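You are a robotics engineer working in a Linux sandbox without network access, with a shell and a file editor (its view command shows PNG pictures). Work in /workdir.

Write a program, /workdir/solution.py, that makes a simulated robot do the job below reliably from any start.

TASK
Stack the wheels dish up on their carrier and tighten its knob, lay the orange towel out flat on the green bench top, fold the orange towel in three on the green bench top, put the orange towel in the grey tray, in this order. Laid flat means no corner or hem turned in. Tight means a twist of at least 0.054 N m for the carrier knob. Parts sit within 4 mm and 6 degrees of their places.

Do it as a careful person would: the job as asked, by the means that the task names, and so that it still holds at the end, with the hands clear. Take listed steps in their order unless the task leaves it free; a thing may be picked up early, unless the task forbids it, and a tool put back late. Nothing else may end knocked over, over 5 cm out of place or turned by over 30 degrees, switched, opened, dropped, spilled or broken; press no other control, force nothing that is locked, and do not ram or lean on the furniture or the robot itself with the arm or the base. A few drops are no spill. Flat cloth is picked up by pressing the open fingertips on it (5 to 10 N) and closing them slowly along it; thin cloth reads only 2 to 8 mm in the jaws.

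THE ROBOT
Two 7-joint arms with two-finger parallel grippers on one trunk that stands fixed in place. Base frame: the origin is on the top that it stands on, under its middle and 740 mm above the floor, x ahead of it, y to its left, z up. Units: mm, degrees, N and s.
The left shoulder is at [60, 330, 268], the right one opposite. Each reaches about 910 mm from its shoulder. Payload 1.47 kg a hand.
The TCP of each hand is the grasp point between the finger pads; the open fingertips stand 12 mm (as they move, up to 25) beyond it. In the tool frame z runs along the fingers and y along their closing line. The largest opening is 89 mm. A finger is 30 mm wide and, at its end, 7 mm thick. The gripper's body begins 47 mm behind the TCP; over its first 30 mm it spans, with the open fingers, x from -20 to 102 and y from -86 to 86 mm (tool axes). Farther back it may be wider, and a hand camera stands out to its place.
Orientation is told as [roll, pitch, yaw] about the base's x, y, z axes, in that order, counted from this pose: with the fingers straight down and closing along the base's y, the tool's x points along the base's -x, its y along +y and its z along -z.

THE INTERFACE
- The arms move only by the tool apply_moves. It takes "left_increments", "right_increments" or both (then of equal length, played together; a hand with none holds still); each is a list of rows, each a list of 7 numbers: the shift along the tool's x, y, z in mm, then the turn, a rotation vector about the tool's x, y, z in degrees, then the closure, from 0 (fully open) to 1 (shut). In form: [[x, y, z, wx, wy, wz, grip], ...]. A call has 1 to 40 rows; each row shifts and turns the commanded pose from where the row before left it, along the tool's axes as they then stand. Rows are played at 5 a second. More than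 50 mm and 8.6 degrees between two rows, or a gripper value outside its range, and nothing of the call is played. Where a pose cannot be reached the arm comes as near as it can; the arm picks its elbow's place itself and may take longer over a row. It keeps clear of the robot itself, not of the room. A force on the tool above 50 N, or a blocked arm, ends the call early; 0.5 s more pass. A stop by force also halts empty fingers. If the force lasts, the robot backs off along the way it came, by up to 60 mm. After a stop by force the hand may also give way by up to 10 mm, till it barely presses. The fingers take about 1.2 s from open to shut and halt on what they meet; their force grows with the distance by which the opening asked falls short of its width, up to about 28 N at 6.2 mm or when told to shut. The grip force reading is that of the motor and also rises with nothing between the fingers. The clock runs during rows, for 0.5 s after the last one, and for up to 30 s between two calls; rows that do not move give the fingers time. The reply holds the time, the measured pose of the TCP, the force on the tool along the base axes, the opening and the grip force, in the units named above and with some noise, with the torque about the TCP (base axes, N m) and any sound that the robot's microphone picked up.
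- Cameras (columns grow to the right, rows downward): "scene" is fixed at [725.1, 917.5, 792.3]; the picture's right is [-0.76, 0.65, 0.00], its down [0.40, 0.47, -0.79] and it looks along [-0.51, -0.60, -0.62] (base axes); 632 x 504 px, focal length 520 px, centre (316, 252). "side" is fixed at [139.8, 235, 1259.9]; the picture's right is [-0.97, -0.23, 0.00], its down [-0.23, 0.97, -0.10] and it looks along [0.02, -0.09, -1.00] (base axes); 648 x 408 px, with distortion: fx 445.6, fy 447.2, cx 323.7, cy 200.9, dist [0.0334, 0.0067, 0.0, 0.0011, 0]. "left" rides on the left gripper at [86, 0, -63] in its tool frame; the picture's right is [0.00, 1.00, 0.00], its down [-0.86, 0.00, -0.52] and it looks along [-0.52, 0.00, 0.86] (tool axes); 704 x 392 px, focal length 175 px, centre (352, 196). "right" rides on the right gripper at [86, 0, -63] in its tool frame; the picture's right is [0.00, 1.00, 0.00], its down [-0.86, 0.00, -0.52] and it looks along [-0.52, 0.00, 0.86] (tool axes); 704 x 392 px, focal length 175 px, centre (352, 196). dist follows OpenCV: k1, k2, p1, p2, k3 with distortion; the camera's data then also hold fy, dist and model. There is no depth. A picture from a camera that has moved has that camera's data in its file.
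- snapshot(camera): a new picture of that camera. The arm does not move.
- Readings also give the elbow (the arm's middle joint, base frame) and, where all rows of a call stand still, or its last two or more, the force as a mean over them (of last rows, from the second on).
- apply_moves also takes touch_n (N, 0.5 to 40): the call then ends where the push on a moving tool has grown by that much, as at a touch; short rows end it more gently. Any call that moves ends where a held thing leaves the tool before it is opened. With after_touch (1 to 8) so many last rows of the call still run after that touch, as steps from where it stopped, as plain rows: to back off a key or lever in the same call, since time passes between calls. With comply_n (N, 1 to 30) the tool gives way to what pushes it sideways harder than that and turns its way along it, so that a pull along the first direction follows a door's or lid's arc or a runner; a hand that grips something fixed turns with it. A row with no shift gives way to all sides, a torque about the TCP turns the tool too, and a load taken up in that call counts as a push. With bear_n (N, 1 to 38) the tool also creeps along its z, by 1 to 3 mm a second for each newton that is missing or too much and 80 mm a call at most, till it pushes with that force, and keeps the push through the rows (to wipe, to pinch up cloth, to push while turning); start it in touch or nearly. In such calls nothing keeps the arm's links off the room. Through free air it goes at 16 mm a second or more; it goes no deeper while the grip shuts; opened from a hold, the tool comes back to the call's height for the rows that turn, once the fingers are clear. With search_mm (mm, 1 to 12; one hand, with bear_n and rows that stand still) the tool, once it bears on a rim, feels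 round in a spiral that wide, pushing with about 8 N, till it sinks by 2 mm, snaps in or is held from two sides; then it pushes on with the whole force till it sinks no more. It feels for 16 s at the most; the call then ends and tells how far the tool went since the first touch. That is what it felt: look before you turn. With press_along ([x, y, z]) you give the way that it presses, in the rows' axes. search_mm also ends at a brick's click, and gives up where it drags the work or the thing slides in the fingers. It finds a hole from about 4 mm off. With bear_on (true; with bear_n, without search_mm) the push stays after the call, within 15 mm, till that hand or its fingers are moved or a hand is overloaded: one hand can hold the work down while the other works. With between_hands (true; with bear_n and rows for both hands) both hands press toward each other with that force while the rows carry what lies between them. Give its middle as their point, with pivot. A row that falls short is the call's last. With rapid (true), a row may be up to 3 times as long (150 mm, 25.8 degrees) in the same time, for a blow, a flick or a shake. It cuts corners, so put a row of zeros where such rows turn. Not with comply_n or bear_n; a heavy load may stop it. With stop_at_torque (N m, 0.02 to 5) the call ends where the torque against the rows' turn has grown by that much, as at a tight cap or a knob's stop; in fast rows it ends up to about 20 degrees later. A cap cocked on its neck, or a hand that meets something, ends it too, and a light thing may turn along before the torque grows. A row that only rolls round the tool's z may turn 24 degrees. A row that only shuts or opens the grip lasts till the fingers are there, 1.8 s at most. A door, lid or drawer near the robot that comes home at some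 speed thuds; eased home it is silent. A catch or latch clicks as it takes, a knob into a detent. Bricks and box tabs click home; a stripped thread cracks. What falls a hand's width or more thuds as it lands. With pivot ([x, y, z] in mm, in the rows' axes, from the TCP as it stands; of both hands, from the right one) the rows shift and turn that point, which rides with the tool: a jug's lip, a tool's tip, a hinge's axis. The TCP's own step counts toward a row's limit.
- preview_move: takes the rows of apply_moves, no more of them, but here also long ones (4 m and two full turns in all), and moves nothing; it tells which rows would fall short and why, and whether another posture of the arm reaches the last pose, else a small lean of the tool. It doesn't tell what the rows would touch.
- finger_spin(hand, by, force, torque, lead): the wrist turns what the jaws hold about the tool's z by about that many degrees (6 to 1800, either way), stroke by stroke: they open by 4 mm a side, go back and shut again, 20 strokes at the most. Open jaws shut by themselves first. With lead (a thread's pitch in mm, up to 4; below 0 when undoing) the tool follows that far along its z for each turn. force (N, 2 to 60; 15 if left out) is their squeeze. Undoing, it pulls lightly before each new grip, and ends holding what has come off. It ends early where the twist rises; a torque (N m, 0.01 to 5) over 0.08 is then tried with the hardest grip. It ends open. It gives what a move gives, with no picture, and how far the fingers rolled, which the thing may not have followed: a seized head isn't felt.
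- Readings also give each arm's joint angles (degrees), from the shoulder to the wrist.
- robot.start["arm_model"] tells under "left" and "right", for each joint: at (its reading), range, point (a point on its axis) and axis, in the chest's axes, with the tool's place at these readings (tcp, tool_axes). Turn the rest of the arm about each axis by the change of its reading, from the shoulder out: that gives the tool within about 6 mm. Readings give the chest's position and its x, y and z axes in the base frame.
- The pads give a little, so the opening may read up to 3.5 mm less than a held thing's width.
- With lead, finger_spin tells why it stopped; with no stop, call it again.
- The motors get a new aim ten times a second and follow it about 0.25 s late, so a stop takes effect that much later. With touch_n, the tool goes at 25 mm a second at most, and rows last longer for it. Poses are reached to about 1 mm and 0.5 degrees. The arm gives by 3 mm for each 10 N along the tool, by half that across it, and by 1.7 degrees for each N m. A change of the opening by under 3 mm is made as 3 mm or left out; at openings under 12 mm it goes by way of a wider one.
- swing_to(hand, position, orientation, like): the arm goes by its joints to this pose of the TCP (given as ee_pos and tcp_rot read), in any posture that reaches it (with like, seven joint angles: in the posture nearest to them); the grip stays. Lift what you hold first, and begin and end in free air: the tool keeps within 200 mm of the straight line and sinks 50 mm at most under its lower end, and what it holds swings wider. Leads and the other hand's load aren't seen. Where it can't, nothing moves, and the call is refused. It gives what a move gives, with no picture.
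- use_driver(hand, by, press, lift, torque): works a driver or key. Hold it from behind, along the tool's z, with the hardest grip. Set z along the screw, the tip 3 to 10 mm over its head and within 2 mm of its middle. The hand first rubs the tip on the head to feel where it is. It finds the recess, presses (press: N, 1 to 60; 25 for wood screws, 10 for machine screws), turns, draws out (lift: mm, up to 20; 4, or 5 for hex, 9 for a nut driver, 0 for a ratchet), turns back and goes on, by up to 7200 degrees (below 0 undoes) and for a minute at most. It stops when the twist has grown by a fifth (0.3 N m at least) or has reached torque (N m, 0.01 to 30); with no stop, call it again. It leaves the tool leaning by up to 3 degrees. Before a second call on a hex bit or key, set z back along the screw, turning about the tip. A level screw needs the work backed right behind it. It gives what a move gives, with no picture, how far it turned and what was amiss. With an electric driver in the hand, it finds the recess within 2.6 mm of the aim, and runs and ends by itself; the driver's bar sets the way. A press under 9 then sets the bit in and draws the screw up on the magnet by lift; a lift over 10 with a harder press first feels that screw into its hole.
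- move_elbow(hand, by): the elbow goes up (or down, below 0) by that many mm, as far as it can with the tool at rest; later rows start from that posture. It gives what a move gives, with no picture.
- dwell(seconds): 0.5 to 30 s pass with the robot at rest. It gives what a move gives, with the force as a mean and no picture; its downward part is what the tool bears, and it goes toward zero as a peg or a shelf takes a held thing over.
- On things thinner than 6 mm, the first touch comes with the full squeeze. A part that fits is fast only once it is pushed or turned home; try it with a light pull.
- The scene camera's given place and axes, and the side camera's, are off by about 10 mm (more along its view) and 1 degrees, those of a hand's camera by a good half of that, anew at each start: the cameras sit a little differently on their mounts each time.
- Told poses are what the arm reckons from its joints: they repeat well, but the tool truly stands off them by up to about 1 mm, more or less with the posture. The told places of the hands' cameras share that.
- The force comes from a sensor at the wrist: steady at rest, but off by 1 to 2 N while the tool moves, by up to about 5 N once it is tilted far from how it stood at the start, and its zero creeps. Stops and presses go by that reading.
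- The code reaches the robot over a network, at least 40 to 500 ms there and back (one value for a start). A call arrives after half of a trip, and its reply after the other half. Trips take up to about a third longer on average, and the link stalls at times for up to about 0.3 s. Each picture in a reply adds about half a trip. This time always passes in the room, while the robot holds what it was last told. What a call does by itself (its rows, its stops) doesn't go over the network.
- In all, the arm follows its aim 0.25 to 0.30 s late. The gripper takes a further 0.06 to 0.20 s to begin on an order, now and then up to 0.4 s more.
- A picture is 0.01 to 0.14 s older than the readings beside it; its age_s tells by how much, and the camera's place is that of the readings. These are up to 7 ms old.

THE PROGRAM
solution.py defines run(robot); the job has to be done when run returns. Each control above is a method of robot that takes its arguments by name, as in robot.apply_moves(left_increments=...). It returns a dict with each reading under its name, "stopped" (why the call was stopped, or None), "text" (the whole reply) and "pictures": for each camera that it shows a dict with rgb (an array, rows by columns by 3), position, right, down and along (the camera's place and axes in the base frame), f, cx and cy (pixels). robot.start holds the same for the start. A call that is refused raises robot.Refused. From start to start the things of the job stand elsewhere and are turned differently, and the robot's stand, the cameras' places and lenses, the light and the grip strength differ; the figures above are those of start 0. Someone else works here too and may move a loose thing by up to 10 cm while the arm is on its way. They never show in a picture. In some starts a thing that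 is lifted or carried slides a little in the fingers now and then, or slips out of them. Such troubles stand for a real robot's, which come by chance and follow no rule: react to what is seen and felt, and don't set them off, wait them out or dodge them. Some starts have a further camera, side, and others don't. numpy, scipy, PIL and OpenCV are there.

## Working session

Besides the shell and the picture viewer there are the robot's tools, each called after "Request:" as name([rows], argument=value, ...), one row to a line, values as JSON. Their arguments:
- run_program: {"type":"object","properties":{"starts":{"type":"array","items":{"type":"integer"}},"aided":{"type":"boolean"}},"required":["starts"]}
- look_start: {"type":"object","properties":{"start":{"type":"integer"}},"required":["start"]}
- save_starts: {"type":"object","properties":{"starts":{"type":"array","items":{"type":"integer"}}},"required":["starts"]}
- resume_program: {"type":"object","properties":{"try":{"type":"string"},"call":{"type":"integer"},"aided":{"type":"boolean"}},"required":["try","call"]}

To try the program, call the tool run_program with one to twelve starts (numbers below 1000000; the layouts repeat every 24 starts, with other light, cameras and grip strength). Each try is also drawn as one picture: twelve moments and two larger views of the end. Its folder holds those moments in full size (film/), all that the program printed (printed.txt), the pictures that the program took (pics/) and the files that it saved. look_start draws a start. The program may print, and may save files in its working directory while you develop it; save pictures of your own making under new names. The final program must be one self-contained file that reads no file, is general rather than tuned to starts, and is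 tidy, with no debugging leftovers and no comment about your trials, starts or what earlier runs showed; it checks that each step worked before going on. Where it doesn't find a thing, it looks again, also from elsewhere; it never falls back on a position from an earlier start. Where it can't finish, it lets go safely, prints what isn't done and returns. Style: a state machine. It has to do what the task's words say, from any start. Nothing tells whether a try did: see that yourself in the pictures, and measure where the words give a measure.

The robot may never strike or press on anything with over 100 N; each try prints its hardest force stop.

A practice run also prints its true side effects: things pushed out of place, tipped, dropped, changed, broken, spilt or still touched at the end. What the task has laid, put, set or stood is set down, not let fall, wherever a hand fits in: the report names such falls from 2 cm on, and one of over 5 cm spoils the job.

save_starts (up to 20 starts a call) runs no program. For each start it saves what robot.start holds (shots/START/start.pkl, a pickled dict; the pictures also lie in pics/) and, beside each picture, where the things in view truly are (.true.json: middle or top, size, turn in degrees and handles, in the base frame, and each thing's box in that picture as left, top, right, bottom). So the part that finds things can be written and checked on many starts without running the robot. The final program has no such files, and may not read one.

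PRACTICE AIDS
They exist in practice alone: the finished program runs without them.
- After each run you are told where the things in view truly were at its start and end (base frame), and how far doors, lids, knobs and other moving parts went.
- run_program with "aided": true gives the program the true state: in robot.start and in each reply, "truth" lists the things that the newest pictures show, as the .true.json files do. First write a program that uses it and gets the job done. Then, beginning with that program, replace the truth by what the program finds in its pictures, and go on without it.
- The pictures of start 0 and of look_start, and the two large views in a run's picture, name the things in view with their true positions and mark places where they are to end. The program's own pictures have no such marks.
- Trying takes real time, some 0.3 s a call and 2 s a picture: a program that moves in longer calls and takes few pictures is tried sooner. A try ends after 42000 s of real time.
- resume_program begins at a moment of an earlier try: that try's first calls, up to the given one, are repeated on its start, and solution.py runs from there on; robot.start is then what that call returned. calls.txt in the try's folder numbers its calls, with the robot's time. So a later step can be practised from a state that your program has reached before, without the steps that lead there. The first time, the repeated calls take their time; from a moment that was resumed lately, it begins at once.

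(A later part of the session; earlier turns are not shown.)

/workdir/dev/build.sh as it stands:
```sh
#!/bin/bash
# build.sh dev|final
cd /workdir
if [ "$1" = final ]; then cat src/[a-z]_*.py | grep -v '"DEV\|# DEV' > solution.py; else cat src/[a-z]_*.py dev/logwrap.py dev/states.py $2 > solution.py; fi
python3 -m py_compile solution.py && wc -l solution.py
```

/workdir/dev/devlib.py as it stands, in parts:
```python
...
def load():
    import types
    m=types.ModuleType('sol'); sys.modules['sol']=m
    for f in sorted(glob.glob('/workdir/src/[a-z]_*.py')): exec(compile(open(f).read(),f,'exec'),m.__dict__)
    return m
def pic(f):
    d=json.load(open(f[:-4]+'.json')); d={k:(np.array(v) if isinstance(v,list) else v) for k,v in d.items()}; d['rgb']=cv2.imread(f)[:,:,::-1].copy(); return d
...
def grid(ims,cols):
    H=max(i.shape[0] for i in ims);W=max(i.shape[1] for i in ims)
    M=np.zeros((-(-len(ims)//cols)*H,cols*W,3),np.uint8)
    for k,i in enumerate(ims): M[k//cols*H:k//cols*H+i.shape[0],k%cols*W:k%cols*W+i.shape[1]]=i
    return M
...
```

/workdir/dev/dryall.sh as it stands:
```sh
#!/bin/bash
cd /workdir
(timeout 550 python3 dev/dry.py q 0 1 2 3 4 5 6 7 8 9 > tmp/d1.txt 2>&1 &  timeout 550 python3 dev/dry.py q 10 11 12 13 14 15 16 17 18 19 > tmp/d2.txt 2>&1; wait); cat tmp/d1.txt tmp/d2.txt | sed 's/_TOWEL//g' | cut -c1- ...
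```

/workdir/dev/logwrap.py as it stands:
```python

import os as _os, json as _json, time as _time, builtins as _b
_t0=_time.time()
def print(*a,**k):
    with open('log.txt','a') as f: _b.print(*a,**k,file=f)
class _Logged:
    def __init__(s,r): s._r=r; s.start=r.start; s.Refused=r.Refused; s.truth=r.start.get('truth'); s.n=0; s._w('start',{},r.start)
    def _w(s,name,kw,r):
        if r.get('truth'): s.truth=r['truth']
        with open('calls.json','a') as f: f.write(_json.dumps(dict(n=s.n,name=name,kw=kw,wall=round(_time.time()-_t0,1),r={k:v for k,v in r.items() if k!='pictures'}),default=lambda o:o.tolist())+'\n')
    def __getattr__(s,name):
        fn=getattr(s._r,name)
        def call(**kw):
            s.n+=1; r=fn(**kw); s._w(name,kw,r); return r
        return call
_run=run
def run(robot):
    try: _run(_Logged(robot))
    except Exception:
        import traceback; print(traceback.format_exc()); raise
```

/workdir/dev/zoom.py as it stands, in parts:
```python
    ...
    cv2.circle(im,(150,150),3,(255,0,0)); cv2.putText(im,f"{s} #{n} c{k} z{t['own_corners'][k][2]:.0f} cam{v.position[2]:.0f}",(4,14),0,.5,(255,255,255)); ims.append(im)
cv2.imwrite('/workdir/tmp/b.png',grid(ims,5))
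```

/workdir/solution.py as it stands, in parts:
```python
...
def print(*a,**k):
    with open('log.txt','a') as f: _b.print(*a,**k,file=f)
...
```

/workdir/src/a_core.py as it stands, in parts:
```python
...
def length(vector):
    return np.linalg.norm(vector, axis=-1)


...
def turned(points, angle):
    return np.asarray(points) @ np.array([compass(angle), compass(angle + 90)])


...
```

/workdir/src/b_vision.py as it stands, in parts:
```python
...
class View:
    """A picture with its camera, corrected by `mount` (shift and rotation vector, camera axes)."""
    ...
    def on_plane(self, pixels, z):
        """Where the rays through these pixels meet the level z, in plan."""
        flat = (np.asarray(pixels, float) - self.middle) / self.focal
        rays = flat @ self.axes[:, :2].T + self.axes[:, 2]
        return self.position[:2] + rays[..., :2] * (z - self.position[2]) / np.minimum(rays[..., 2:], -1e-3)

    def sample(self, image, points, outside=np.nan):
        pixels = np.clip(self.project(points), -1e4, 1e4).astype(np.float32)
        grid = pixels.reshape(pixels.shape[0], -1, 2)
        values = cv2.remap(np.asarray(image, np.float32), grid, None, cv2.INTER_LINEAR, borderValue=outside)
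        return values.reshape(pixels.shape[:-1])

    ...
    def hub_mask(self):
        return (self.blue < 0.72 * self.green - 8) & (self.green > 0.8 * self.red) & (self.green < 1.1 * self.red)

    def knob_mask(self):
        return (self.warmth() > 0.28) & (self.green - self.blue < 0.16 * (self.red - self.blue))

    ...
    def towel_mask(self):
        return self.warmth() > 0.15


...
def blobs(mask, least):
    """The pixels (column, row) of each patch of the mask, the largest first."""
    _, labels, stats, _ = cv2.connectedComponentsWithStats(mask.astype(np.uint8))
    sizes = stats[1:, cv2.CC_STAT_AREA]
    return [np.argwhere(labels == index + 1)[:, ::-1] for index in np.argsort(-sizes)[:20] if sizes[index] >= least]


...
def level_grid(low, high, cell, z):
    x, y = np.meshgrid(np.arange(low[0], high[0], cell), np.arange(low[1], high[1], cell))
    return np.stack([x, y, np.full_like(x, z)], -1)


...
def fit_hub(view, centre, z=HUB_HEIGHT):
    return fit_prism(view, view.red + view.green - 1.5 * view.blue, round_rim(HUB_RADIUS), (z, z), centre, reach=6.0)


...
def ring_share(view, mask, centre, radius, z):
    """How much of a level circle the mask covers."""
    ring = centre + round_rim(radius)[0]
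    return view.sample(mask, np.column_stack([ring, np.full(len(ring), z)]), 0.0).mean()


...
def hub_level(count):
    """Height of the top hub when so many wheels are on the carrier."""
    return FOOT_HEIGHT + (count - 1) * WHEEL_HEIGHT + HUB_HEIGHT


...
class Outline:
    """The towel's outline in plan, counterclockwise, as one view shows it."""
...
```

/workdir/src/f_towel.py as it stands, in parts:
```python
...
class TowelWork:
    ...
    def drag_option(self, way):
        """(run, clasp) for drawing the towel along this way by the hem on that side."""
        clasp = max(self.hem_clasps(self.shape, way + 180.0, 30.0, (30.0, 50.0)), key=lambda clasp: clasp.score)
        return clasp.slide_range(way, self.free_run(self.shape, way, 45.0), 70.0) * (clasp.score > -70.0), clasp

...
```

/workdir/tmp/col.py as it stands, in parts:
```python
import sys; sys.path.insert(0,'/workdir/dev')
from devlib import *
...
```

View /workdir/runs/064_start70/film.png

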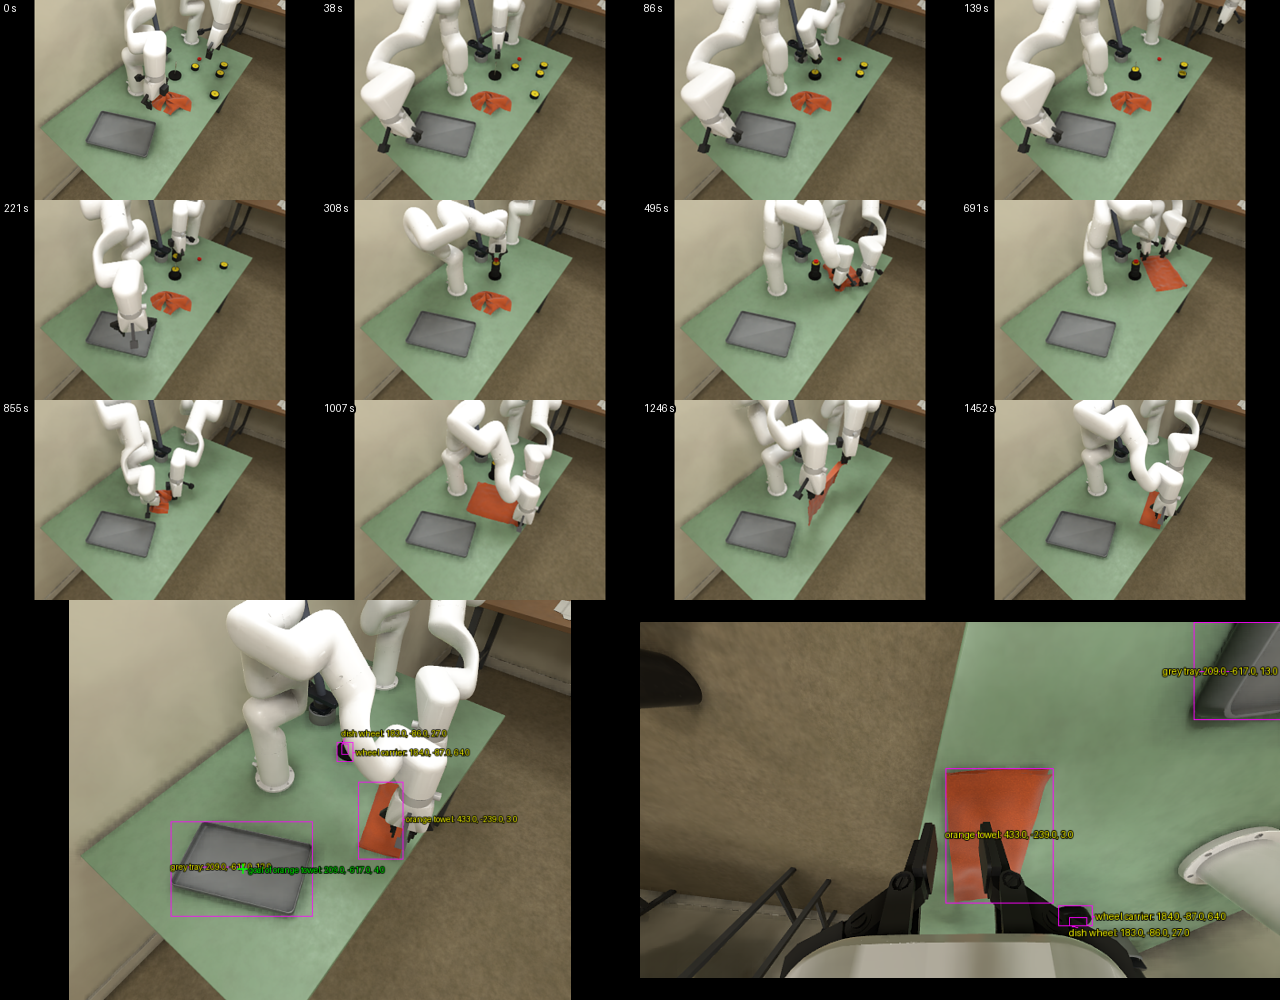

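```bash
cd /workdir && dev/build.sh final && python3 - <<'E'
import ast,re,collections
s=open('/workdir/solution.py').read()
print('long',[(i+1,len(l)) for i,l in enumerate(s.split('\n')) if len(l)>130])
print('DEV' in s, re.findall(r'.*\bopen\(.*',s), [l.strip()[:60] for l in s.split('\n') if 'print(' in l])
t=ast.parse(s); names=collections.Counter(re.findall(r'[A-Za-z_]\w*',s))
defs=set()
for n in ast.walk(t):
    if isinstance(n,(ast.FunctionDef,ast.ClassDef)): defs.add(n.name)
    elif isinstance(n,ast.Name) and isinstance(n.ctx,ast.Store): defs.add(n.id)
    elif isinstance(n,ast.Attribute) and isinstance(n.ctx,ast.Store): defs.add(n.attr)
print('unused',[d for d in defs if names[d]<2])
for f in ast.walk(t):
    if isinstance(f,ast.FunctionDef):
        st={n.id for n in ast.walk(f) if isinstance(n,ast.Name) and isinstance(n.ctx,ast.Store)}|{a.arg for a in f.args.args}
        ld={n.id for n in ast.walk(f) if isinstance(n,ast.Name) and isinstance(n.ctx,ast.Load)}
        if st-ld-{'_','self'}: print(f.name,st-ld-{'_','self'})
E
dev/dryall.sh | cut -c1-170
```

```text
2577 solution.py
long []
False [] ['print(f"{state.name}: {trouble}")', 'print(f"The arms are not parked: {trouble}")', 'print("Not done: " + ", ".join(self.undone()) if self.undone']
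unused []
0 DONE 10 calls 74 elbows 8 t 132 cpu 10 -1.6 same 0.0 -0.9 [223@10 w10] D40/-7 F10/0/204 0.0 Sleft -80 0 [ -2. 207.] False 0.0 -0.1 -0.1 
1 DONE 9 calls 63 elbows 6 t 131 cpu 9 -1.8 same -1.9 -3.6 [222@-40 w-40] D10/-10 F-40/-4/205 0.0 Sright 50 0 [-1.  8.] False 0.0 0.0 -0.9 
2 DONE 12 calls 95 elbows 13 t 172 cpu 12 NOWAYs-18 -2.1 same -1.0 -3.4 [234@40 w-140] D40/0 F220/-10/213 -2.1 Sright -50 0 [ -1. -19.] False 0.0 -0.2 -0.5 
3 DONE 10 calls 72 elbows 8 t 143 cpu 16 -16.0 same -0.5 -0.5 [227@90 w90] D45/0 F90/0/204 -0.1 Sright 180 0 [ -1. 159.] False 0.0 0.0 -1.1 
4 DONE 9 calls 67 elbows 7 t 146 cpu 11 -3.4 same -0.9 -2.3 [220@-25 w155 EDGE] D0/-3 F-25/-4/204 0.0 Sright 65 0 [-1.  5.] False 0.0 0.0 -0.8 
5 DONE 10 calls 70 elbows 5 t 138 cpu 10 -1.1 same -0.7 -2.8 [226@50 w50] D30/-3 F50/-10/212 -1.3 Sleft -40 0 [ -1. -12.] False 0.0 -0.1 -0.2 
6 DONE 10 calls 83 elbows 10 t 167 cpu 15 -2.7 same -0.7 -3.2 [229@40 w-140] D45/0 F220/-13/213 -2.7 Sright -50 0 [ -3. 194.] False 0.0 0.0 -1.1 ['right joint1 CHECK']
7 DONE 10 calls 71 elbows 6 t 141 cpu 9 -2.1 same -1.7 -4.8 [220@0 w0] D40/-6 F0/0/203 0.0 Sright 90 0 [-1. 26.] False 0.0 0.0 -0.2 
8 DONE 10 calls 60 elbows 1 t 129 cpu 11 -0.1 same -2.7 -5.4 [231@0 w-180 EDGE] D35/0 F0/0/205 0.0 Sright 90 0 [ -3. 172.] False 0.0 0.0 -2.2 
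9 DONE 10 calls 69 elbows 5 t 141 cpu 11 -1.9 same -1.9 -5.2 [221@0 w-180 EDGE] D35/0 F0/0/203 0.0 Sright 90 0 [ -2. 167.] False 0.0 0.0 -1.9 
10 DONE 10 calls 73 elbows 6 t 160 cpu 14 -4.1 same -1.6 -6.3 [222@25 w-155 EDGE] D45/0 F205/-9/213 -2.5 Sright -65 0 [ -2. 201.] False 0.0 0.0 0.0 ['left joint7 LAY']
11 DONE 10 calls 73 elbows 9 t 138 cpu 16 -6.2 same -2.8 -8.8 [215@0 w-180 EDGE] D15/0 F0/-9/205 0.0 Sright -90 0 [ -2. -22.] False 0.0 -0.2 -0.4 
12 DONE 10 calls 74 elbows 5 t 150 cpu 20 -4.3 same -1.4 -0.3 [227@110 w-70] D45/-4 F110/-3/205 -0.1 Sright 200 0 [ -0. 195.] False 0.0 0.0 0.0 
13 DONE 10 calls 75 elbows 5 t 147 cpu 9 -2.9 same -1.9 -1.2 [246@-35 w145] D25/0 F-35/-10/213 -0.8 Sright 235 0 [ -2. 169.] False 0.0 0.0 -1.0 
14 DONE 9 calls 63 elbows 6 t 132 cpu 9 -8.8 same -0.9 -3.8 [226@-45 w135] D0/-4 F-45/-4/205 0.0 Sright 45 0 [ -1. -27.] False 0.0 0.0 0.0 
15 DONE 10 calls 79 elbows 8 t 150 cpu 10 -1.9 same -0.5 -0.3 [241@0 w0] D40/-6 F0/0/204 0.0 Sright 90 0 [-2. 16.] False 0.0 0.0 -0.3 
16 DONE 9 calls 55 elbows 5 t 111 cpu 9 -0.2 same -3.3 -7.0 [223@0 w-180 EDGE] D10/0 F180/-6/213 -2.3 Sright 90 0 [ -4. 184.] False 0.0 0.0 -2.0 
17 DONE 10 calls 76 elbows 6 t 140 cpu 12 0.0 same -2.4 -5.8 [226@5 w5] D45/-3 F185/-1/204 -1.0 Sleft 95 0 [ -3. 186.] False 0.0 -0.4 -0.4 
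18 DONE 9 calls 57 elbows 4 t 110 cpu 11 -0.2 same -2.5 -8.5 [237@5 w-175 EDGE] D0/0 F185/-9/213 -1.7 Sright 95 -4 [ -3. 184.] False 0.0 0.0 -1.5 
19 DONE 9 calls 50 elbows 0 t 123 cpu 14 -1.2 same -1.1 -4.5 [222@25 w-155 EDGE] D0/-3 F25/-4/204 0.0 Sright -65 0 [-2.  5.] False 0.0 -0.7 -1.1 
```

```bash
cd /workdir && cp solution.py tmp/final_D.py && rm -rf tmp/src_D && cp -r src tmp/src_D && sed -i 's/self.free_run(self.shape, way, 45.0), 70.0)/self.free_run(self.shape, way, 45.0), 0.0)/' src/f_towel.py && (timeout 400 python3 dev/dry.py q 1 4 11 14 > tmp/d1.txt 2>&1 & timeout 400 python3 dev/dry.py q 16 18 19 13 > tmp/d2.txt 2>&1; wait); cp tmp/src_D/f_towel.py src/f_towel.py; cat tmp/d1.txt tmp/d2.txt | grep -o '^[0-9]* DONE\| D[0-9]*/-\?[0-9]*' | tr '\n' ' '; diff -rq src tmp/src_D; cmp solution.py tmp/final_D.py
```

```text
1 DONE  D15/-10 4 DONE  D0/-3 11 DONE  D15/0 14 DONE  D0/-4 16 DONE  D10/0 18 DONE  D0/0 19 DONE  D0/-3 13 DONE  D25/0 
```

Request:
run_program(starts=[78,79,80,81,82,83,84,85,86,87,88,89])

```text
start 78: the program ran to its end; ended at 1497 s after 660 calls; force stops 1, the hardest at 62 N; side effects: none; picture: runs/065_start78/film.png
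truly, at the start (base frame, mm): wheel carrier middle [316.0, -64.0, 64.0], turned 119.0 degrees; dish wheel middle [203.0, -95.0, 13.0], turned -18.0 degrees; dish wheel middle [483.0, 16.0, 13.0], turned -170.0 degrees; dish wheel middle [454.0, 152.0, 13.0], turned 39.0 degrees; dish wheel middle [293.0, 79.0, 13.0], turned 39.0 degrees; carrier knob middle [249.0, 165.0, 9.0], turned -73.0 degrees; orange towel middle [316.0, -301.0, 17.0], its own corners [[248.0, -391.0, 1.0], [211.0, -280.0, 1.0], [451.0, -271.0, 3.0], [395.0, -421.0, 1.0]], 40% lying open; green bench top top [180.0, -220.0, 0.0], turned 90.0 degrees; grey tray top [223.0, -555.0, 4.0], turned 104.0 degrees; grey tray middle [223.0, -555.0, 13.0], turned 104.0 degrees
truly, at the end (base frame, mm): wheel carrier middle [316.0, -62.0, 64.0], turned 98.0 degrees; dish wheel middle [316.0, -62.0, 27.0], turned -2.0 degrees; dish wheel middle [316.0, -62.0, 79.0], turned 169.0 degrees; dish wheel middle [316.0, -62.0, 105.0], turned 15.0 degrees; dish wheel middle [316.0, -62.0, 53.0], turned 18.0 degrees; carrier knob middle [316.0, -62.0, 126.0], turned 54.0 degrees; orange towel middle [214.0, -553.0, 9.0], its own corners [[71.0, -562.0, 5.0], [296.0, -474.0, 5.0], [342.0, -577.0, 23.0], [116.0, -639.0, 15.0]], 34% lying open; green bench top top [180.0, -220.0, 0.0], turned 90.0 degrees; grey tray top [224.0, -554.0, 4.0], turned 104.0 degrees; grey tray middle [224.0, -554.0, 13.0], turned 104.0 degrees
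SCOOP_TOWEL: a layer of the towel slipped out
LIFT_TOWEL: stopped in row 4 (left hand): the held thing left the tool; the commanded pose is now the measured one
LIFT_TOWEL: an arm fell short
LIFT_TOWEL: an arm fell short
The job is done.

start 79: the program ran to its end; ended at 1462 s after 635 calls; force stops 0; side effects: none; picture: runs/065_start79/film.png
truly, at the start (base frame, mm): wheel carrier middle [419.0, 278.0, 64.0], turned 156.0 degrees; dish wheel middle [319.0, 76.0, 13.0], turned 172.0 degrees; dish wheel middle [163.0, 77.0, 13.0], turned 6.0 degrees; dish wheel middle [258.0, 315.0, 13.0], turned -42.0 degrees; dish wheel middle [229.0, 216.0, 13.0], turned 127.0 degrees; carrier knob middle [441.0, 116.0, 9.0], turned 95.0 degrees; orange towel middle [344.0, -176.0, 13.0], its own corners [[296.0, -246.0, 1.0], [262.0, -158.0, 1.0], [496.0, -143.0, 4.0], [399.0, -209.0, 9.0]], 38% lying open; green bench top top [180.0, -120.0, 0.0], turned 90.0 degrees; grey tray top [315.0, -448.0, 4.0], turned 116.0 degrees
truly, at the end (base frame, mm): wheel carrier middle [417.0, 280.0, 64.0], turned 136.0 degrees; dish wheel middle [417.0, 279.0, 105.0], turned 152.0 degrees; dish wheel middle [418.0, 279.0, 53.0], turned 31.0 degrees; dish wheel middle [418.0, 279.0, 27.0], turned -63.0 degrees; dish wheel middle [417.0, 279.0, 79.0], turned 159.0 degrees; carrier knob middle [417.0, 280.0, 126.0], turned -176.0 degrees; orange towel middle [330.0, -440.0, 8.0], its own corners [[467.0, -431.0, 5.0], [251.0, -557.0, 5.0], [186.0, -454.0, 5.0], [400.0, -331.0, 5.0]], 37% lying open; green bench top top [180.0, -120.0, 0.0], turned 90.0 degrees; grey tray top [333.0, -437.0, 4.0], turned 116.0 degrees; grey tray middle [333.0, -437.0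, 13.0], turned 116.0 degrees
BRING_OVER_ROD: stopped in row 8 (left hand): the held thing left the tool; the commanded pose is now the measured one
PICK_PART: the wheel is not where it was
PICK_PART: the wheel is not where it was
PICK_PART: the wheel is not where it was
PICK_PART: the wheel is not where it was
PICK_PART: the wheel is not where it was
PICK_PART: the wheel is not where it was
LAY_TOWEL: stopped in row 5 (right hand): the held thing left the tool; the commanded pose is now the measured one
The job is done.

start 80: the program ran to its end; ended at 636 s after 325 calls; force stops 0; side effects: none; picture: runs/065_start80/film.png
truly, at the start (base frame, mm): wheel carrier middle [385.0, 269.0, 64.0], turned 102.0 degrees; dish wheel middle [173.0, 243.0, 13.0], turned -146.0 degrees; dish wheel middle [397.0, 411.0, 13.0], turned -78.0 degrees; dish wheel middle [203.0, 357.0, 13.0], turned 71.0 degrees; dish wheel middle [274.0, 103.0, 13.0], turned -97.0 degrees; carrier knob middle [153.0, 171.0, 9.0], turned -180.0 degrees; orange towel middle [339.0, -73.0, 14.0], its own corners [[258.0, -155.0, 4.0], [234.0, -62.0, 1.0], [480.0, -51.0, 1.0], [414.0, -189.0, 1.0]], 43% lying open; green bench top top [180.0, -20.0, 0.0], turned 90.0 degrees; grey tray top [332.0, -366.0, 4.0], turned 82.0 degrees; grey tray middle [332.0, -366.0, 13.0], turned 82.0 degrees
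truly, at the end (base frame, mm): wheel carrier middle [383.0, 271.0, 64.0], turned 89.0 degrees; dish wheel middle [383.0, 271.0, 105.0], turned -78.0 degrees; dish wheel middle [383.0, 271.0, 27.0], turned -91.0 degrees; dish wheel middle [383.0, 271.0, 79.0], turned 61.0 degrees; dish wheel middle [383.0, 271.0, 53.0], turned -109.0 degrees; carrier knob middle [383.0, 271.0, 126.0], turned -176.0 degrees; orange towel middle [332.0, -371.0, 8.0], its own corners [[452.0, -430.0, 20.0], [204.0, -412.0, 6.0], [227.0, -296.0, 5.0], [467.0, -337.0, 5.0]], 34% lying open; green bench top top [180.0, -20.0, 0.0], turned 90.0 degrees; grey tray top [332.0, -366.0, 4.0], turned 82.0 degrees; grey tray middle [332.0, -366.0, 13.0], turned 82.0 degrees
BRING_OVER_ROD: stopped in row 9 (left hand): the held thing left the tool; the commanded pose is now the measured one
The job is done.

start 81: the program ran to its end; ended at 2166 s after 856 calls; force stops 2, the hardest at 67 N; side effects: none; picture: runs/065_start81/film.png
truly, at the start (base frame, mm): wheel carrier middle [344.0, 340.0, 64.0], turned -38.0 degrees; dish wheel middle [314.0, 104.0, 13.0], turned -18.0 degrees; dish wheel middle [501.0, 162.0, 13.0], turned -23.0 degrees; dish wheel middle [461.0, 73.0, 13.0], turned 79.0 degrees; dish wheel middle [215.0, 207.0, 13.0], turned 64.0 degrees; carrier knob middle [248.0, 19.0, 9.0], turned 81.0 degrees; orange towel middle [301.0, -174.0, 16.0], its own corners [[257.0, -247.0, 1.0], [229.0, -150.0, 1.0], [427.0, -162.0, 1.0], [375.0, -291.0, 1.0]], 37% lying open; green bench top top [180.0, -120.0, 0.0], turned 90.0 degrees; grey tray top [303.0, -460.0, 4.0], turned 77.0 degrees; grey tray middle [303.0, -460.0, 13.0], turned 77.0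 degrees
truly, at the end (base frame, mm): wheel carrier middle [344.0, 340.0, 64.0], turned -48.0 degrees; dish wheel middle [344.0, 340.0, 79.0], turned -27.0 degrees; dish wheel middle [344.0, 341.0, 53.0], turned -32.0 degrees; dish wheel middle [344.0, 340.0, 105.0], turned 69.0 degrees; dish wheel middle [345.0, 340.0, 27.0], turned 66.0 degrees; carrier knob middle [344.0, 340.0, 126.0], turned -47.0 degrees; orange towel middle [312.0, -459.0, 9.0], its own corners [[443.0, -423.0, 5.0], [191.0, -417.0, 5.0], [180.0, -500.0, 8.0], [416.0, -513.0, 15.0]], 34% lying open; green bench top top [180.0, -120.0, 0.0], turned 90.0 degrees; grey tray top [303.0, -460.0, 4.0], turned 77.0 degrees; grey tray middle [303.0, -460.0, 13.0], turned 77.0 degrees
SCOOP_TOWEL: a layer of the towel slipped out
LAY_TOWEL: an arm fell short
SMOOTH_TOWEL: stopped in row 14 (right hand): the force on the tool passed its limit at 67 N (the readings are from after the stop); the commanded pose is now the measured one
LIFT_TOWEL: the towel slipped out
The job is done.

start 82: the program ran to its end; ended at 477 s after 227 calls; force stops 0; side effects: none; picture: runs/065_start82/film.png
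truly, at the start (base frame, mm): wheel carrier middle [314.0, -74.0, 64.0], turned 18.0 degrees; dish wheel middle [460.0, -14.0, 13.0], turned -151.0 degrees; dish wheel middle [161.0, 174.0, 13.0], turned -10.0 degrees; dish wheel middle [311.0, 78.0, 13.0], turned -50.0 degrees; dish wheel middle [83.0, 80.0, 13.0], turned 122.0 degrees; carrier knob middle [406.0, 182.0, 9.0], turned -40.0 degrees; orange towel middle [340.0, -302.0, 17.0], its own corners [[316.0, -372.0, 1.0], [247.0, -277.0, 1.0], [495.0, -272.0, 1.0], [403.0, -429.0, 14.0]], 36% lying open; green bench top top [180.0, -220.0, 0.0], turned 90.0 degrees; grey tray top [308.0, -615.0, 4.0], turned 111.0 degrees; grey tray middle [308.0, -615.0, 13.0], turned 111.0 degrees
truly, at the end (base frame, mm): wheel carrier middle [314.0, -75.0, 64.0], turned 14.0 degrees; dish wheel middle [314.0, -76.0, 53.0], turned -156.0 degrees; dish wheel middle [314.0, -76.0, 79.0], turned -13.0 degrees; dish wheel middle [313.0, -76.0, 27.0], turned -55.0 degrees; dish wheel middle [314.0, -75.0, 105.0], turned 119.0 degrees; carrier knob middle [314.0, -75.0, 126.0], turned 42.0 degrees; orange towel middle [315.0, -622.0, 9.0], its own corners [[185.0, -608.0, 5.0], [432.0, -543.0, 6.0], [447.0, -620.0, 14.0], [216.0, -715.0, 7.0]], 34% lying open; green bench top top [180.0, -220.0, 0.0], turned 90.0 degrees; grey tray top [308.0, -615.0, 4.0], turned 111.0 degrees; grey tray middle [308.0, -615.0, 13.0], turned 111.0 degrees
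The job is done.

start 83: the program ran to its end; ended at 872 s after 406 calls; force stops 0; side effects: none; picture: runs/065_start83/film.png
truly, at the start (base frame, mm): wheel carrier middle [249.0, 117.0, 64.0], turned 16.0 degrees; dish wheel middle [402.0, -63.0, 13.0], turned -66.0 degrees; dish wheel middle [501.0, -50.0, 13.0], turned -68.0 degrees; dish wheel middle [407.0, 137.0, 13.0], turned -153.0 degrees; dish wheel middle [153.0, -79.0, 13.0], turned -120.0 degrees; carrier knob middle [401.0, 17.0, 9.0], turned 52.0 degrees; orange towel middle [350.0, -312.0, 13.0], its own corners [[299.0, -372.0, 1.0], [263.0, -274.0, 1.0], [523.0, -273.0, 1.0], [393.0, -444.0, 1.0]], 44% lying open; green bench top top [180.0, -220.0, 0.0], turned 90.0 degrees; grey tray top [220.0, -606.0, 4.0], turned 68.0 degrees; grey tray middle [220.0, -606.0, 13.0], turned 68.0 degrees
truly, at the end (base frame, mm): wheel carrier middle [248.0, 117.0, 64.0], turned 12.0 degrees; dish wheel middle [248.0, 118.0, 79.0], turned -70.0 degrees; dish wheel middle [247.0, 117.0, 105.0], turned -72.0 degrees; dish wheel middle [248.0, 118.0, 27.0], turned -157.0 degrees; dish wheel middle [248.0, 117.0, 53.0], turned -124.0 degrees; carrier knob middle [248.0, 117.0, 126.0], turned -38.0 degrees; orange towel middle [254.0, -613.0, 10.0], its own corners [[169.0, -507.0, 8.0], [377.0, -617.0, 17.0], [302.0, -686.0, 5.0], [126.0, -596.0, 5.0]], 33% lying open; green bench top top [180.0, -220.0, 0.0], turned 90.0 degrees; grey tray top [241.0, -618.0, 4.0], turned 67.0 degrees; grey tray middle [241.0, -618.0, 13.0], turned 67.0 degrees
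BRING_OVER_ROD: stopped in row 13 (left hand): the held thing left the tool; the commanded pose is now the measured one
BRING_OVER_ROD: stopped in row 15 (left hand): the held thing left the tool; the commanded pose is now the measured one
The job is done.

start 84: the program ran to its end; ended at 983 s after 462 calls; force stops 0; side effects: none; picture: runs/065_start84/film.png
truly, at the start (base frame, mm): wheel carrier middle [103.0, -188.0, 64.0], turned 147.0 degrees; dish wheel middle [487.0, 12.0, 13.0], turned 143.0 degrees; dish wheel middle [351.0, 277.0, 13.0], turned 60.0 degrees; dish wheel middle [467.0, 114.0, 13.0], turned 1.0 degrees; dish wheel middle [203.0, 97.0, 13.0], turned -126.0 degrees; carrier knob middle [321.0, -97.0, 9.0], turned -14.0 degrees; orange towel middle [350.0, -281.0, 14.0], its own corners [[249.0, -380.0, 1.0], [257.0, -306.0, 1.0], [497.0, -196.0, 1.0], [455.0, -385.0, 1.0]], 43% lying open; green bench top top [180.0, -220.0, 0.0], turned 90.0 degrees; grey tray top [204.0, -606.0, 4.0], turned 105.0 degrees; grey tray middle [204.0, -606.0, 13.0], turned 105.0 degrees
truly, at the end (base frame, mm): wheel carrier middle [102.0, -189.0, 64.0], turned 114.0 degrees; dish wheel middle [103.0, -189.0, 53.0], turned 110.0 degrees; dish wheel middle [102.0, -189.0, 105.0], turned 28.0 degrees; dish wheel middle [102.0, -189.0, 79.0], turned -46.0 degrees; dish wheel middle [103.0, -189.0, 27.0], turned -111.0 degrees; carrier knob middle [102.0, -189.0, 126.0], turned 88.0 degrees; orange towel middle [205.0, -597.0, 8.0], its own corners [[67.0, -573.0, 6.0], [313.0, -516.0, 21.0], [344.0, -614.0, 7.0], [98.0, -684.0, 5.0]], 34% lying open; green bench top top [180.0, -220.0, 0.0], turned 90.0 degrees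; grey tray top [204.0, -606.0, 4.0], turned 105.0 degrees; grey tray middle [204.0, -606.0, 13.0], turned 105.0 degrees
BRING_OVER_ROD: stopped in row 15 (left hand): the held thing left the tool; the commanded pose is now the measured one
BRING_OVER_ROD: stopped in row 6 (left hand): the held thing left the tool; the commanded pose is now the measured one
CHECK_CARRIER: no loose wheel is in view
CHECK_CARRIER: the knob is not in view
The job is done.

start 85: the program ran to its end; ended at 561 s after 303 calls; force stops 0; side effects: none; picture: runs/065_start85/film.png
truly, at the start (base frame, mm): wheel carrier middle [464.0, 24.0, 64.0], turned -158.0 degrees; dish wheel middle [441.0, 208.0, 13.0], turned -109.0 degrees; dish wheel middle [149.0, 162.0, 13.0], turned 136.0 degrees; dish wheel middle [165.0, -70.0, 13.0], turned -64.0 degrees; dish wheel middle [280.0, 218.0, 13.0], turned -10.0 degrees; carrier knob middle [306.0, 1.0, 9.0], turned -109.0 degrees; orange towel middle [285.0, -279.0, 18.0], its own corners [[206.0, -377.0, 1.0], [206.0, -268.0, 1.0], [430.0, -231.0, 2.0], [366.0, -371.0, 2.0]], 34% lying open; green bench top top [180.0, -220.0, 0.0], turned 90.0 degrees; grey tray top [334.0, -504.0, 4.0], turned 79.0 degrees; grey tray middle [334.0, -504.0, 13.0], turned 79.0 degrees
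truly, at the end (base frame, mm): wheel carrier middle [464.0, 23.0, 64.0], turned 177.0 degrees; dish wheel middle [465.0, 22.0, 27.0], turned -134.0 degrees; dish wheel middle [465.0, 22.0, 105.0], turned 111.0 degrees; dish wheel middle [464.0, 22.0, 79.0], turned -84.0 degrees; dish wheel middle [464.0, 22.0, 53.0], turned -35.0 degrees; carrier knob middle [464.0, 23.0, 126.0], turned 74.0 degrees; orange towel middle [337.0, -507.0, 8.0], its own corners [[456.0, -580.0, 7.0], [213.0, -545.0, 6.0], [217.0, -444.0, 5.0], [465.0, -463.0, 12.0]], 33% lying open; green bench top top [180.0, -220.0, 0.0], turned 90.0 degrees; grey tray top [334.0, -504.0, 4.0], turned 79.0 degrees; grey tray middle [334.0, -504.0, 13.0], turned 79.0 degrees
The job is done.

start 86: the program ran to its end; ended at 572 s after 264 calls; force stops 0; side effects: none; picture: runs/065_start86/film.png
truly, at the start (base frame, mm): wheel carrier middle [204.0, -80.0, 64.0], turned 125.0 degrees; dish wheel middle [389.0, 33.0, 13.0], turned -143.0 degrees; dish wheel middle [485.0, 49.0, 13.0], turned 61.0 degrees; dish wheel middle [103.0, 46.0, 13.0], turned 128.0 degrees; dish wheel middle [202.0, 193.0, 13.0], turned 82.0 degrees; carrier knob middle [350.0, 205.0, 9.0], turned 18.0 degrees; orange towel middle [266.0, -286.0, 15.0], its own corners [[221.0, -344.0, 1.0], [170.0, -252.0, 1.0], [435.0, -252.0, 1.0], [299.0, -427.0, 1.0]], 42% lying open; green bench top top [180.0, -220.0, 0.0], turned 90.0 degrees; grey tray top [302.0, -621.0, 4.0], turned 63.0 degrees; grey tray middle [302.0, -621.0, 13.0], turned 63.0 degrees
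truly, at the end (base frame, mm): wheel carrier middle [205.0, -80.0, 64.0], turned 114.0 degrees; dish wheel middle [205.0, -80.0, 27.0], turned -136.0 degrees; dish wheel middle [205.0, -80.0, 79.0], turned 50.0 degrees; dish wheel middle [205.0, -80.0, 105.0], turned 116.0 degrees; dish wheel middle [205.0, -80.0, 53.0], turned 71.0 degrees; carrier knob middle [205.0, -80.0, 126.0], turned 91.0 degrees; orange towel middle [307.0, -627.0, 9.0], its own corners [[396.0, -727.0, 12.0], [170.0, -622.0, 14.0], [224.0, -527.0, 8.0], [452.0, -639.0, 8.0]], 34% lying open; green bench top top [180.0, -220.0, 0.0], turned 90.0 degrees; grey tray top [301.0, -621.0, 4.0], turned 63.0 degrees; grey tray middle [301.0, -621.0, 13.0], turned 63.0 degrees
The job is done.

start 87: the program ran to its end; ended at 736 s after 339 calls; force stops 0; side effects: none; picture: runs/065_start87/film.png
truly, at the start (base frame, mm): wheel carrier middle [371.0, 210.0, 64.0], turned -95.0 degrees; dish wheel middle [263.0, 99.0, 13.0], turned 64.0 degrees; dish wheel middle [417.0, 39.0, 13.0], turned -107.0 degrees; dish wheel middle [47.0, 112.0, 13.0], turned -126.0 degrees; dish wheel middle [147.0, 8.0, 13.0], turned 47.0 degrees; carrier knob middle [229.0, 25.0, 9.0], turned -174.0 degrees; orange towel middle [313.0, -204.0, 17.0], its own corners [[302.0, -294.0, 1.0], [219.0, -233.0, 1.0], [415.0, -74.0, 1.0], [402.0, -297.0, 1.0]], 39% lying open; green bench top top [180.0, -120.0, 0.0], turned 90.0 degrees; grey tray top [333.0, -469.0, 4.0], turned 106.0 degrees; grey tray middle [333.0, -469.0, 13.0], turned 106.0 degrees
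truly, at the end (base frame, mm): wheel carrier middle [371.0, 212.0, 64.0], turned -125.0 degrees; dish wheel middle [372.0, 212.0, 27.0], turned 30.0 degrees; dish wheel middle [372.0, 212.0, 53.0], turned -142.0 degrees; dish wheel middle [372.0, 212.0, 105.0], turned 165.0 degrees; dish wheel middle [372.0, 212.0, 79.0], turned 13.0 degrees; carrier knob middle [371.0, 212.0, 126.0], turned 97.0 degrees; orange towel middle [327.0, -466.0, 9.0], its own corners [[192.0, -446.0, 12.0], [435.0, -382.0, 13.0], [453.0, -493.0, 5.0], [212.0, -548.0, 8.0]], 34% lying open; green bench top top [180.0, -120.0, 0.0], turned 90.0 degrees; grey tray top [333.0, -469.0, 4.0], turned 106.0 degrees; grey tray middle [333.0, -469.0, 13.0], turned 106.0 degrees
START_KNOB: the knob came off the rod
CHECK_CARRIER: the knob is not in view
The job is done.

start 88: the program ran to its end; ended at 715 s after 367 calls; force stops 0; side effects: none; picture: runs/065_start88/film.png
truly, at the start (base frame, mm): wheel carrier middle [274.0, 118.0, 64.0], turned 174.0 degrees; dish wheel middle [376.0, 146.0, 13.0], turned 117.0 degrees; dish wheel middle [111.0, 148.0, 13.0], turned 115.0 degrees; dish wheel middle [391.0, 258.0, 13.0], turned 171.0 degrees; dish wheel middle [235.0, 271.0, 13.0], turned 29.0 degrees; carrier knob middle [305.0, 295.0, 9.0], turned -177.0 degrees; orange towel middle [272.0, -52.0, 18.0], its own corners [[221.0, -162.0, 23.0], [183.0, -71.0, 1.0], [388.0, 66.0, 1.0], [327.0, -77.0, 3.0]], 38% lying open; green bench top top [180.0, -20.0, 0.0], turned 90.0 degrees; grey tray top [336.0, -381.0, 4.0], turned 94.0 degrees; grey tray middle [336.0, -381.0, 13.0], turned 94.0 degrees
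truly, at the end (base frame, mm): wheel carrier middle [272.0, 120.0, 64.0], turned 153.0 degrees; dish wheel middle [272.0, 120.0, 27.0], turned 126.0 degrees; dish wheel middle [272.0, 120.0, 105.0], turned 94.0 degrees; dish wheel middle [273.0, 119.0, 79.0], turned 150.0 degrees; dish wheel middle [272.0, 120.0, 53.0], turned 7.0 degrees; carrier knob middle [272.0, 120.0, 126.0], turned -30.0 degrees; orange towel middle [343.0, -381.0, 9.0], its own corners [[486.0, -393.0, 5.0], [235.0, -449.0, 5.0], [217.0, -353.0, 8.0], [457.0, -318.0, 16.0]], 35% lying open; green bench top top [180.0, -20.0, 0.0], turned 90.0 degrees; grey tray top [336.0, -381.0, 4.0], turned 94.0 degrees; grey tray middle [336.0, -381.0, 13.0], turned 94.0 degrees
The job is done.

start 89: the program ran to its end; ended at 711 s after 327 calls; force stops 0; side effects: none; picture: runs/065_start89/film.png
truly, at the start (base frame, mm): wheel carrier middle [243.0, 199.0, 64.0], turned -69.0 degrees; dish wheel middle [124.0, 443.0, 13.0], turned 173.0 degrees; dish wheel middle [435.0, 227.0, 13.0], turned 37.0 degrees; dish wheel middle [260.0, 397.0, 13.0], turned 84.0 degrees; dish wheel middle [351.0, 328.0, 13.0], turned 2.0 degrees; carrier knob middle [138.0, 192.0, 9.0], turned -94.0 degrees; orange towel middle [278.0, -47.0, 19.0], its own corners [[225.0, -120.0, 1.0], [178.0, -27.0, 1.0], [440.0, -18.0, 1.0], [314.0, -175.0, 30.0]], 35% lying open; green bench top top [180.0, -20.0, 0.0], turned 90.0 degrees; grey tray top [329.0, -264.0, 4.0], turned 96.0 degrees; grey tray middle [329.0, -264.0, 13.0], turned 96.0 degrees
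truly, at the end (base frame, mm): wheel carrier middle [244.0, 198.0, 64.0], turned -85.0 degrees; dish wheel middle [243.0, 199.0, 105.0], turned 129.0 degrees; dish wheel middle [243.0, 198.0, 53.0], turned 21.0 degrees; dish wheel middle [243.0, 198.0, 79.0], turned -23.0 degrees; dish wheel middle [244.0, 198.0, 27.0], turned -15.0 degrees; carrier knob middle [244.0, 198.0, 126.0], turned 66.0 degrees; orange towel middle [334.0, -272.0, 8.0], its own corners [[216.0, -252.0, 5.0], [447.0, -196.0, 5.0], [465.0, -318.0, 9.0], [217.0, -336.0, 6.0]], 33% lying open; green bench top top [180.0, -20.0, 0.0], turned 90.0 degrees; grey tray top [328.0, -264.0, 4.0], turned 96.0 degrees
The job is done.
```

```bash
cd /workdir && cmp solution.py tmp/final_D.py && cat dev/endpics.py | head -20 && python3 dev/endpics.py 065; ls runs/065_start81 runs/065_start78; grep -n -i "force\|stop" runs/065_start81/calls.txt runs/065_start78/calls.txt | cut -c1-220 | head -20; head -3 runs/065_start81/calls.txt
```

```text
"""endpics.py RUN [starts]: the last hand-camera picture of each try (tmp/a.png)"""
import sys,glob,cv2,numpy as np
ims=[]
for run in sorted(glob.glob('/workdir/runs/%s_start*'%sys.argv[1]),key=lambda r:int(r.split('start')[-1])):
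    s=run.split('start')[-1]
    if sys.argv[2:] and s not in sys.argv[2:]: continue
    f=sorted([p for p in glob.glob(run+'/pics/*.png') if p.endswith(('left.png','right.png'))],key=lambda p:int(p.split('/')[-1].split('_')[0]))[-1]
    im=cv2.imread(f)[0:330,130:574].copy(); cv2.putText(im,s+' '+f.split('/')[-1],(4,16),0,.55,(255,255,255),2); ims.append(im)
while len(ims)%4: ims.append(np.zeros_like(ims[0]))
cv2.imwrite('/workdir/tmp/a.png',np.vstack([np.hstack(ims[i:i+4]) for i in range(0,len(ims),4)]))
runs/065_start78:
calls.txt
film
film.png
pics
printed.txt
solution.py

runs/065_start81:
calls.txt
film
film.png
pics
printed.txt
solution.py
1 3.0 s apply_moves
2 3.3 s snapshot
3 3.7 s snapshot
```

View /workdir/tmp/a.png

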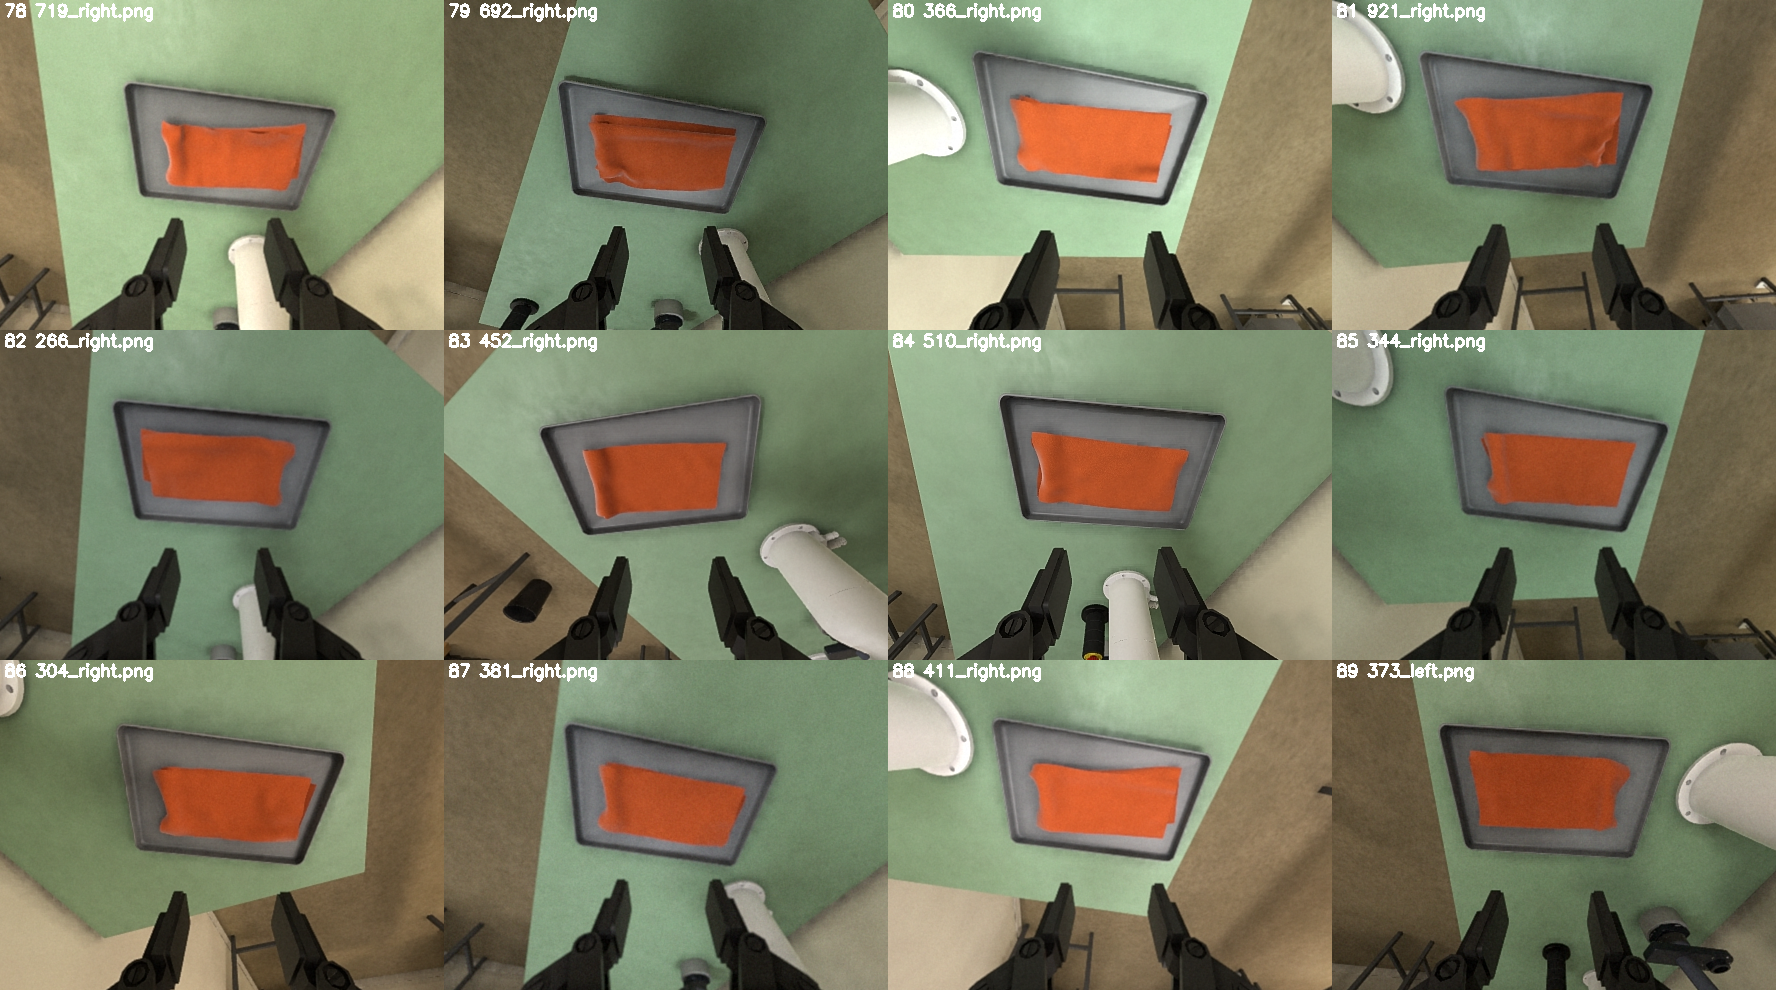

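```bash
cd /workdir && cat > dev/proof.py <<'E'
"""proof.py RUN: the last view of the open towel (tmp/b.png) and the top of the stack at each count (tmp/c.png)"""
import sys; sys.path.insert(0,'/workdir/dev')
from devlib import *
S=load(); S.print=lambda *a:None
CAR={78:(316,-63),79:(418,279),80:(384,270),81:(344,340),82:(314,-75),83:(248,117),84:(102,-188),85:(464,24),86:(204,-80),87:(371,211),88:(273,119),89:(243,198)}
flats=[];tops=[]
for run in sorted(glob.glob('/workdir/runs/%s_start*'%sys.argv[1])):
    s=int(run.split('start')[-1]); car=np.array(CAR[s],float)
    fs=sorted([p for p in glob.glob(run+'/pics/*.png') if p.endswith(('left.png','right.png'))],key=lambda p:int(p.split('/')[-1].split('_')[0]))
    im=np.zeros((330,440,3),np.uint8)
    for f in fs[::-1]:
        v=S.View(pic(f))
        if v.position[2]<280: continue
        b=S.blobs(v.towel_mask(),300)
        if not b: continue
        try: o=S.Outline(v,v.on_plane(b[0],2.).mean(0))
        except Exception: continue
        if o.area>0.8*356*254:
            g=S.level_grid((-220,-165),(220,165),1.,2.); g[...,:2]=o.box.centre+S.turned(g[...,:2]*[1,-1],o.box.angle)
            im=np.dstack([v.sample(v.picture['rgb'][...,k],g,0.) for k in (2,1,0)]).astype(np.uint8).copy()
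            cv2.putText(im,'%d %s %.0fx%.0f'%(s,f.split('/')[-1][:3],o.box.length,o.box.width),(4,16),0,.55,(255,255,255),2); break
    flats.append(im); best={}
    for f in fs[2:75]:
        v=S.View(pic(f))
        if S.length(v.position[:2]-car)>150 or v.position[2]<200: continue
        for c in range(1,5):
            fit=S.fit_hub(v,car,S.hub_level(c))
            if fit.share>.7 and abs(fit.grown)<2 and S.length(fit.centre-car)<8 and S.ring_share(v,v.knob_mask(),fit.centre,11.,136.)<.2 and S.ring_share(v,v.hub_mask(),fit.centre,19.,S.hub_level(c))>.6:
                g=S.level_grid(fit.centre-34,fit.centre+34.01,.5,S.hub_level(c))[:136,:136]
                best[c]=np.dstack([v.sample(v.picture['rgb'][...,k],g,0.) for k in (2,1,0)]).astype(np.uint8).copy()
    for c in range(1,5):
        t=best.get(c,np.zeros((136,136,3),np.uint8)); cv2.putText(t,'%d/%d'%(s,c),(2,12),0,.45,(255,255,255),1); tops.append(t)
cv2.imwrite('/workdir/tmp/b.png',grid(flats,4)); cv2.imwrite('/workdir/tmp/c.png',grid(tops,12))
E
python3 dev/proof.py 065
```

```text
(no output)
```

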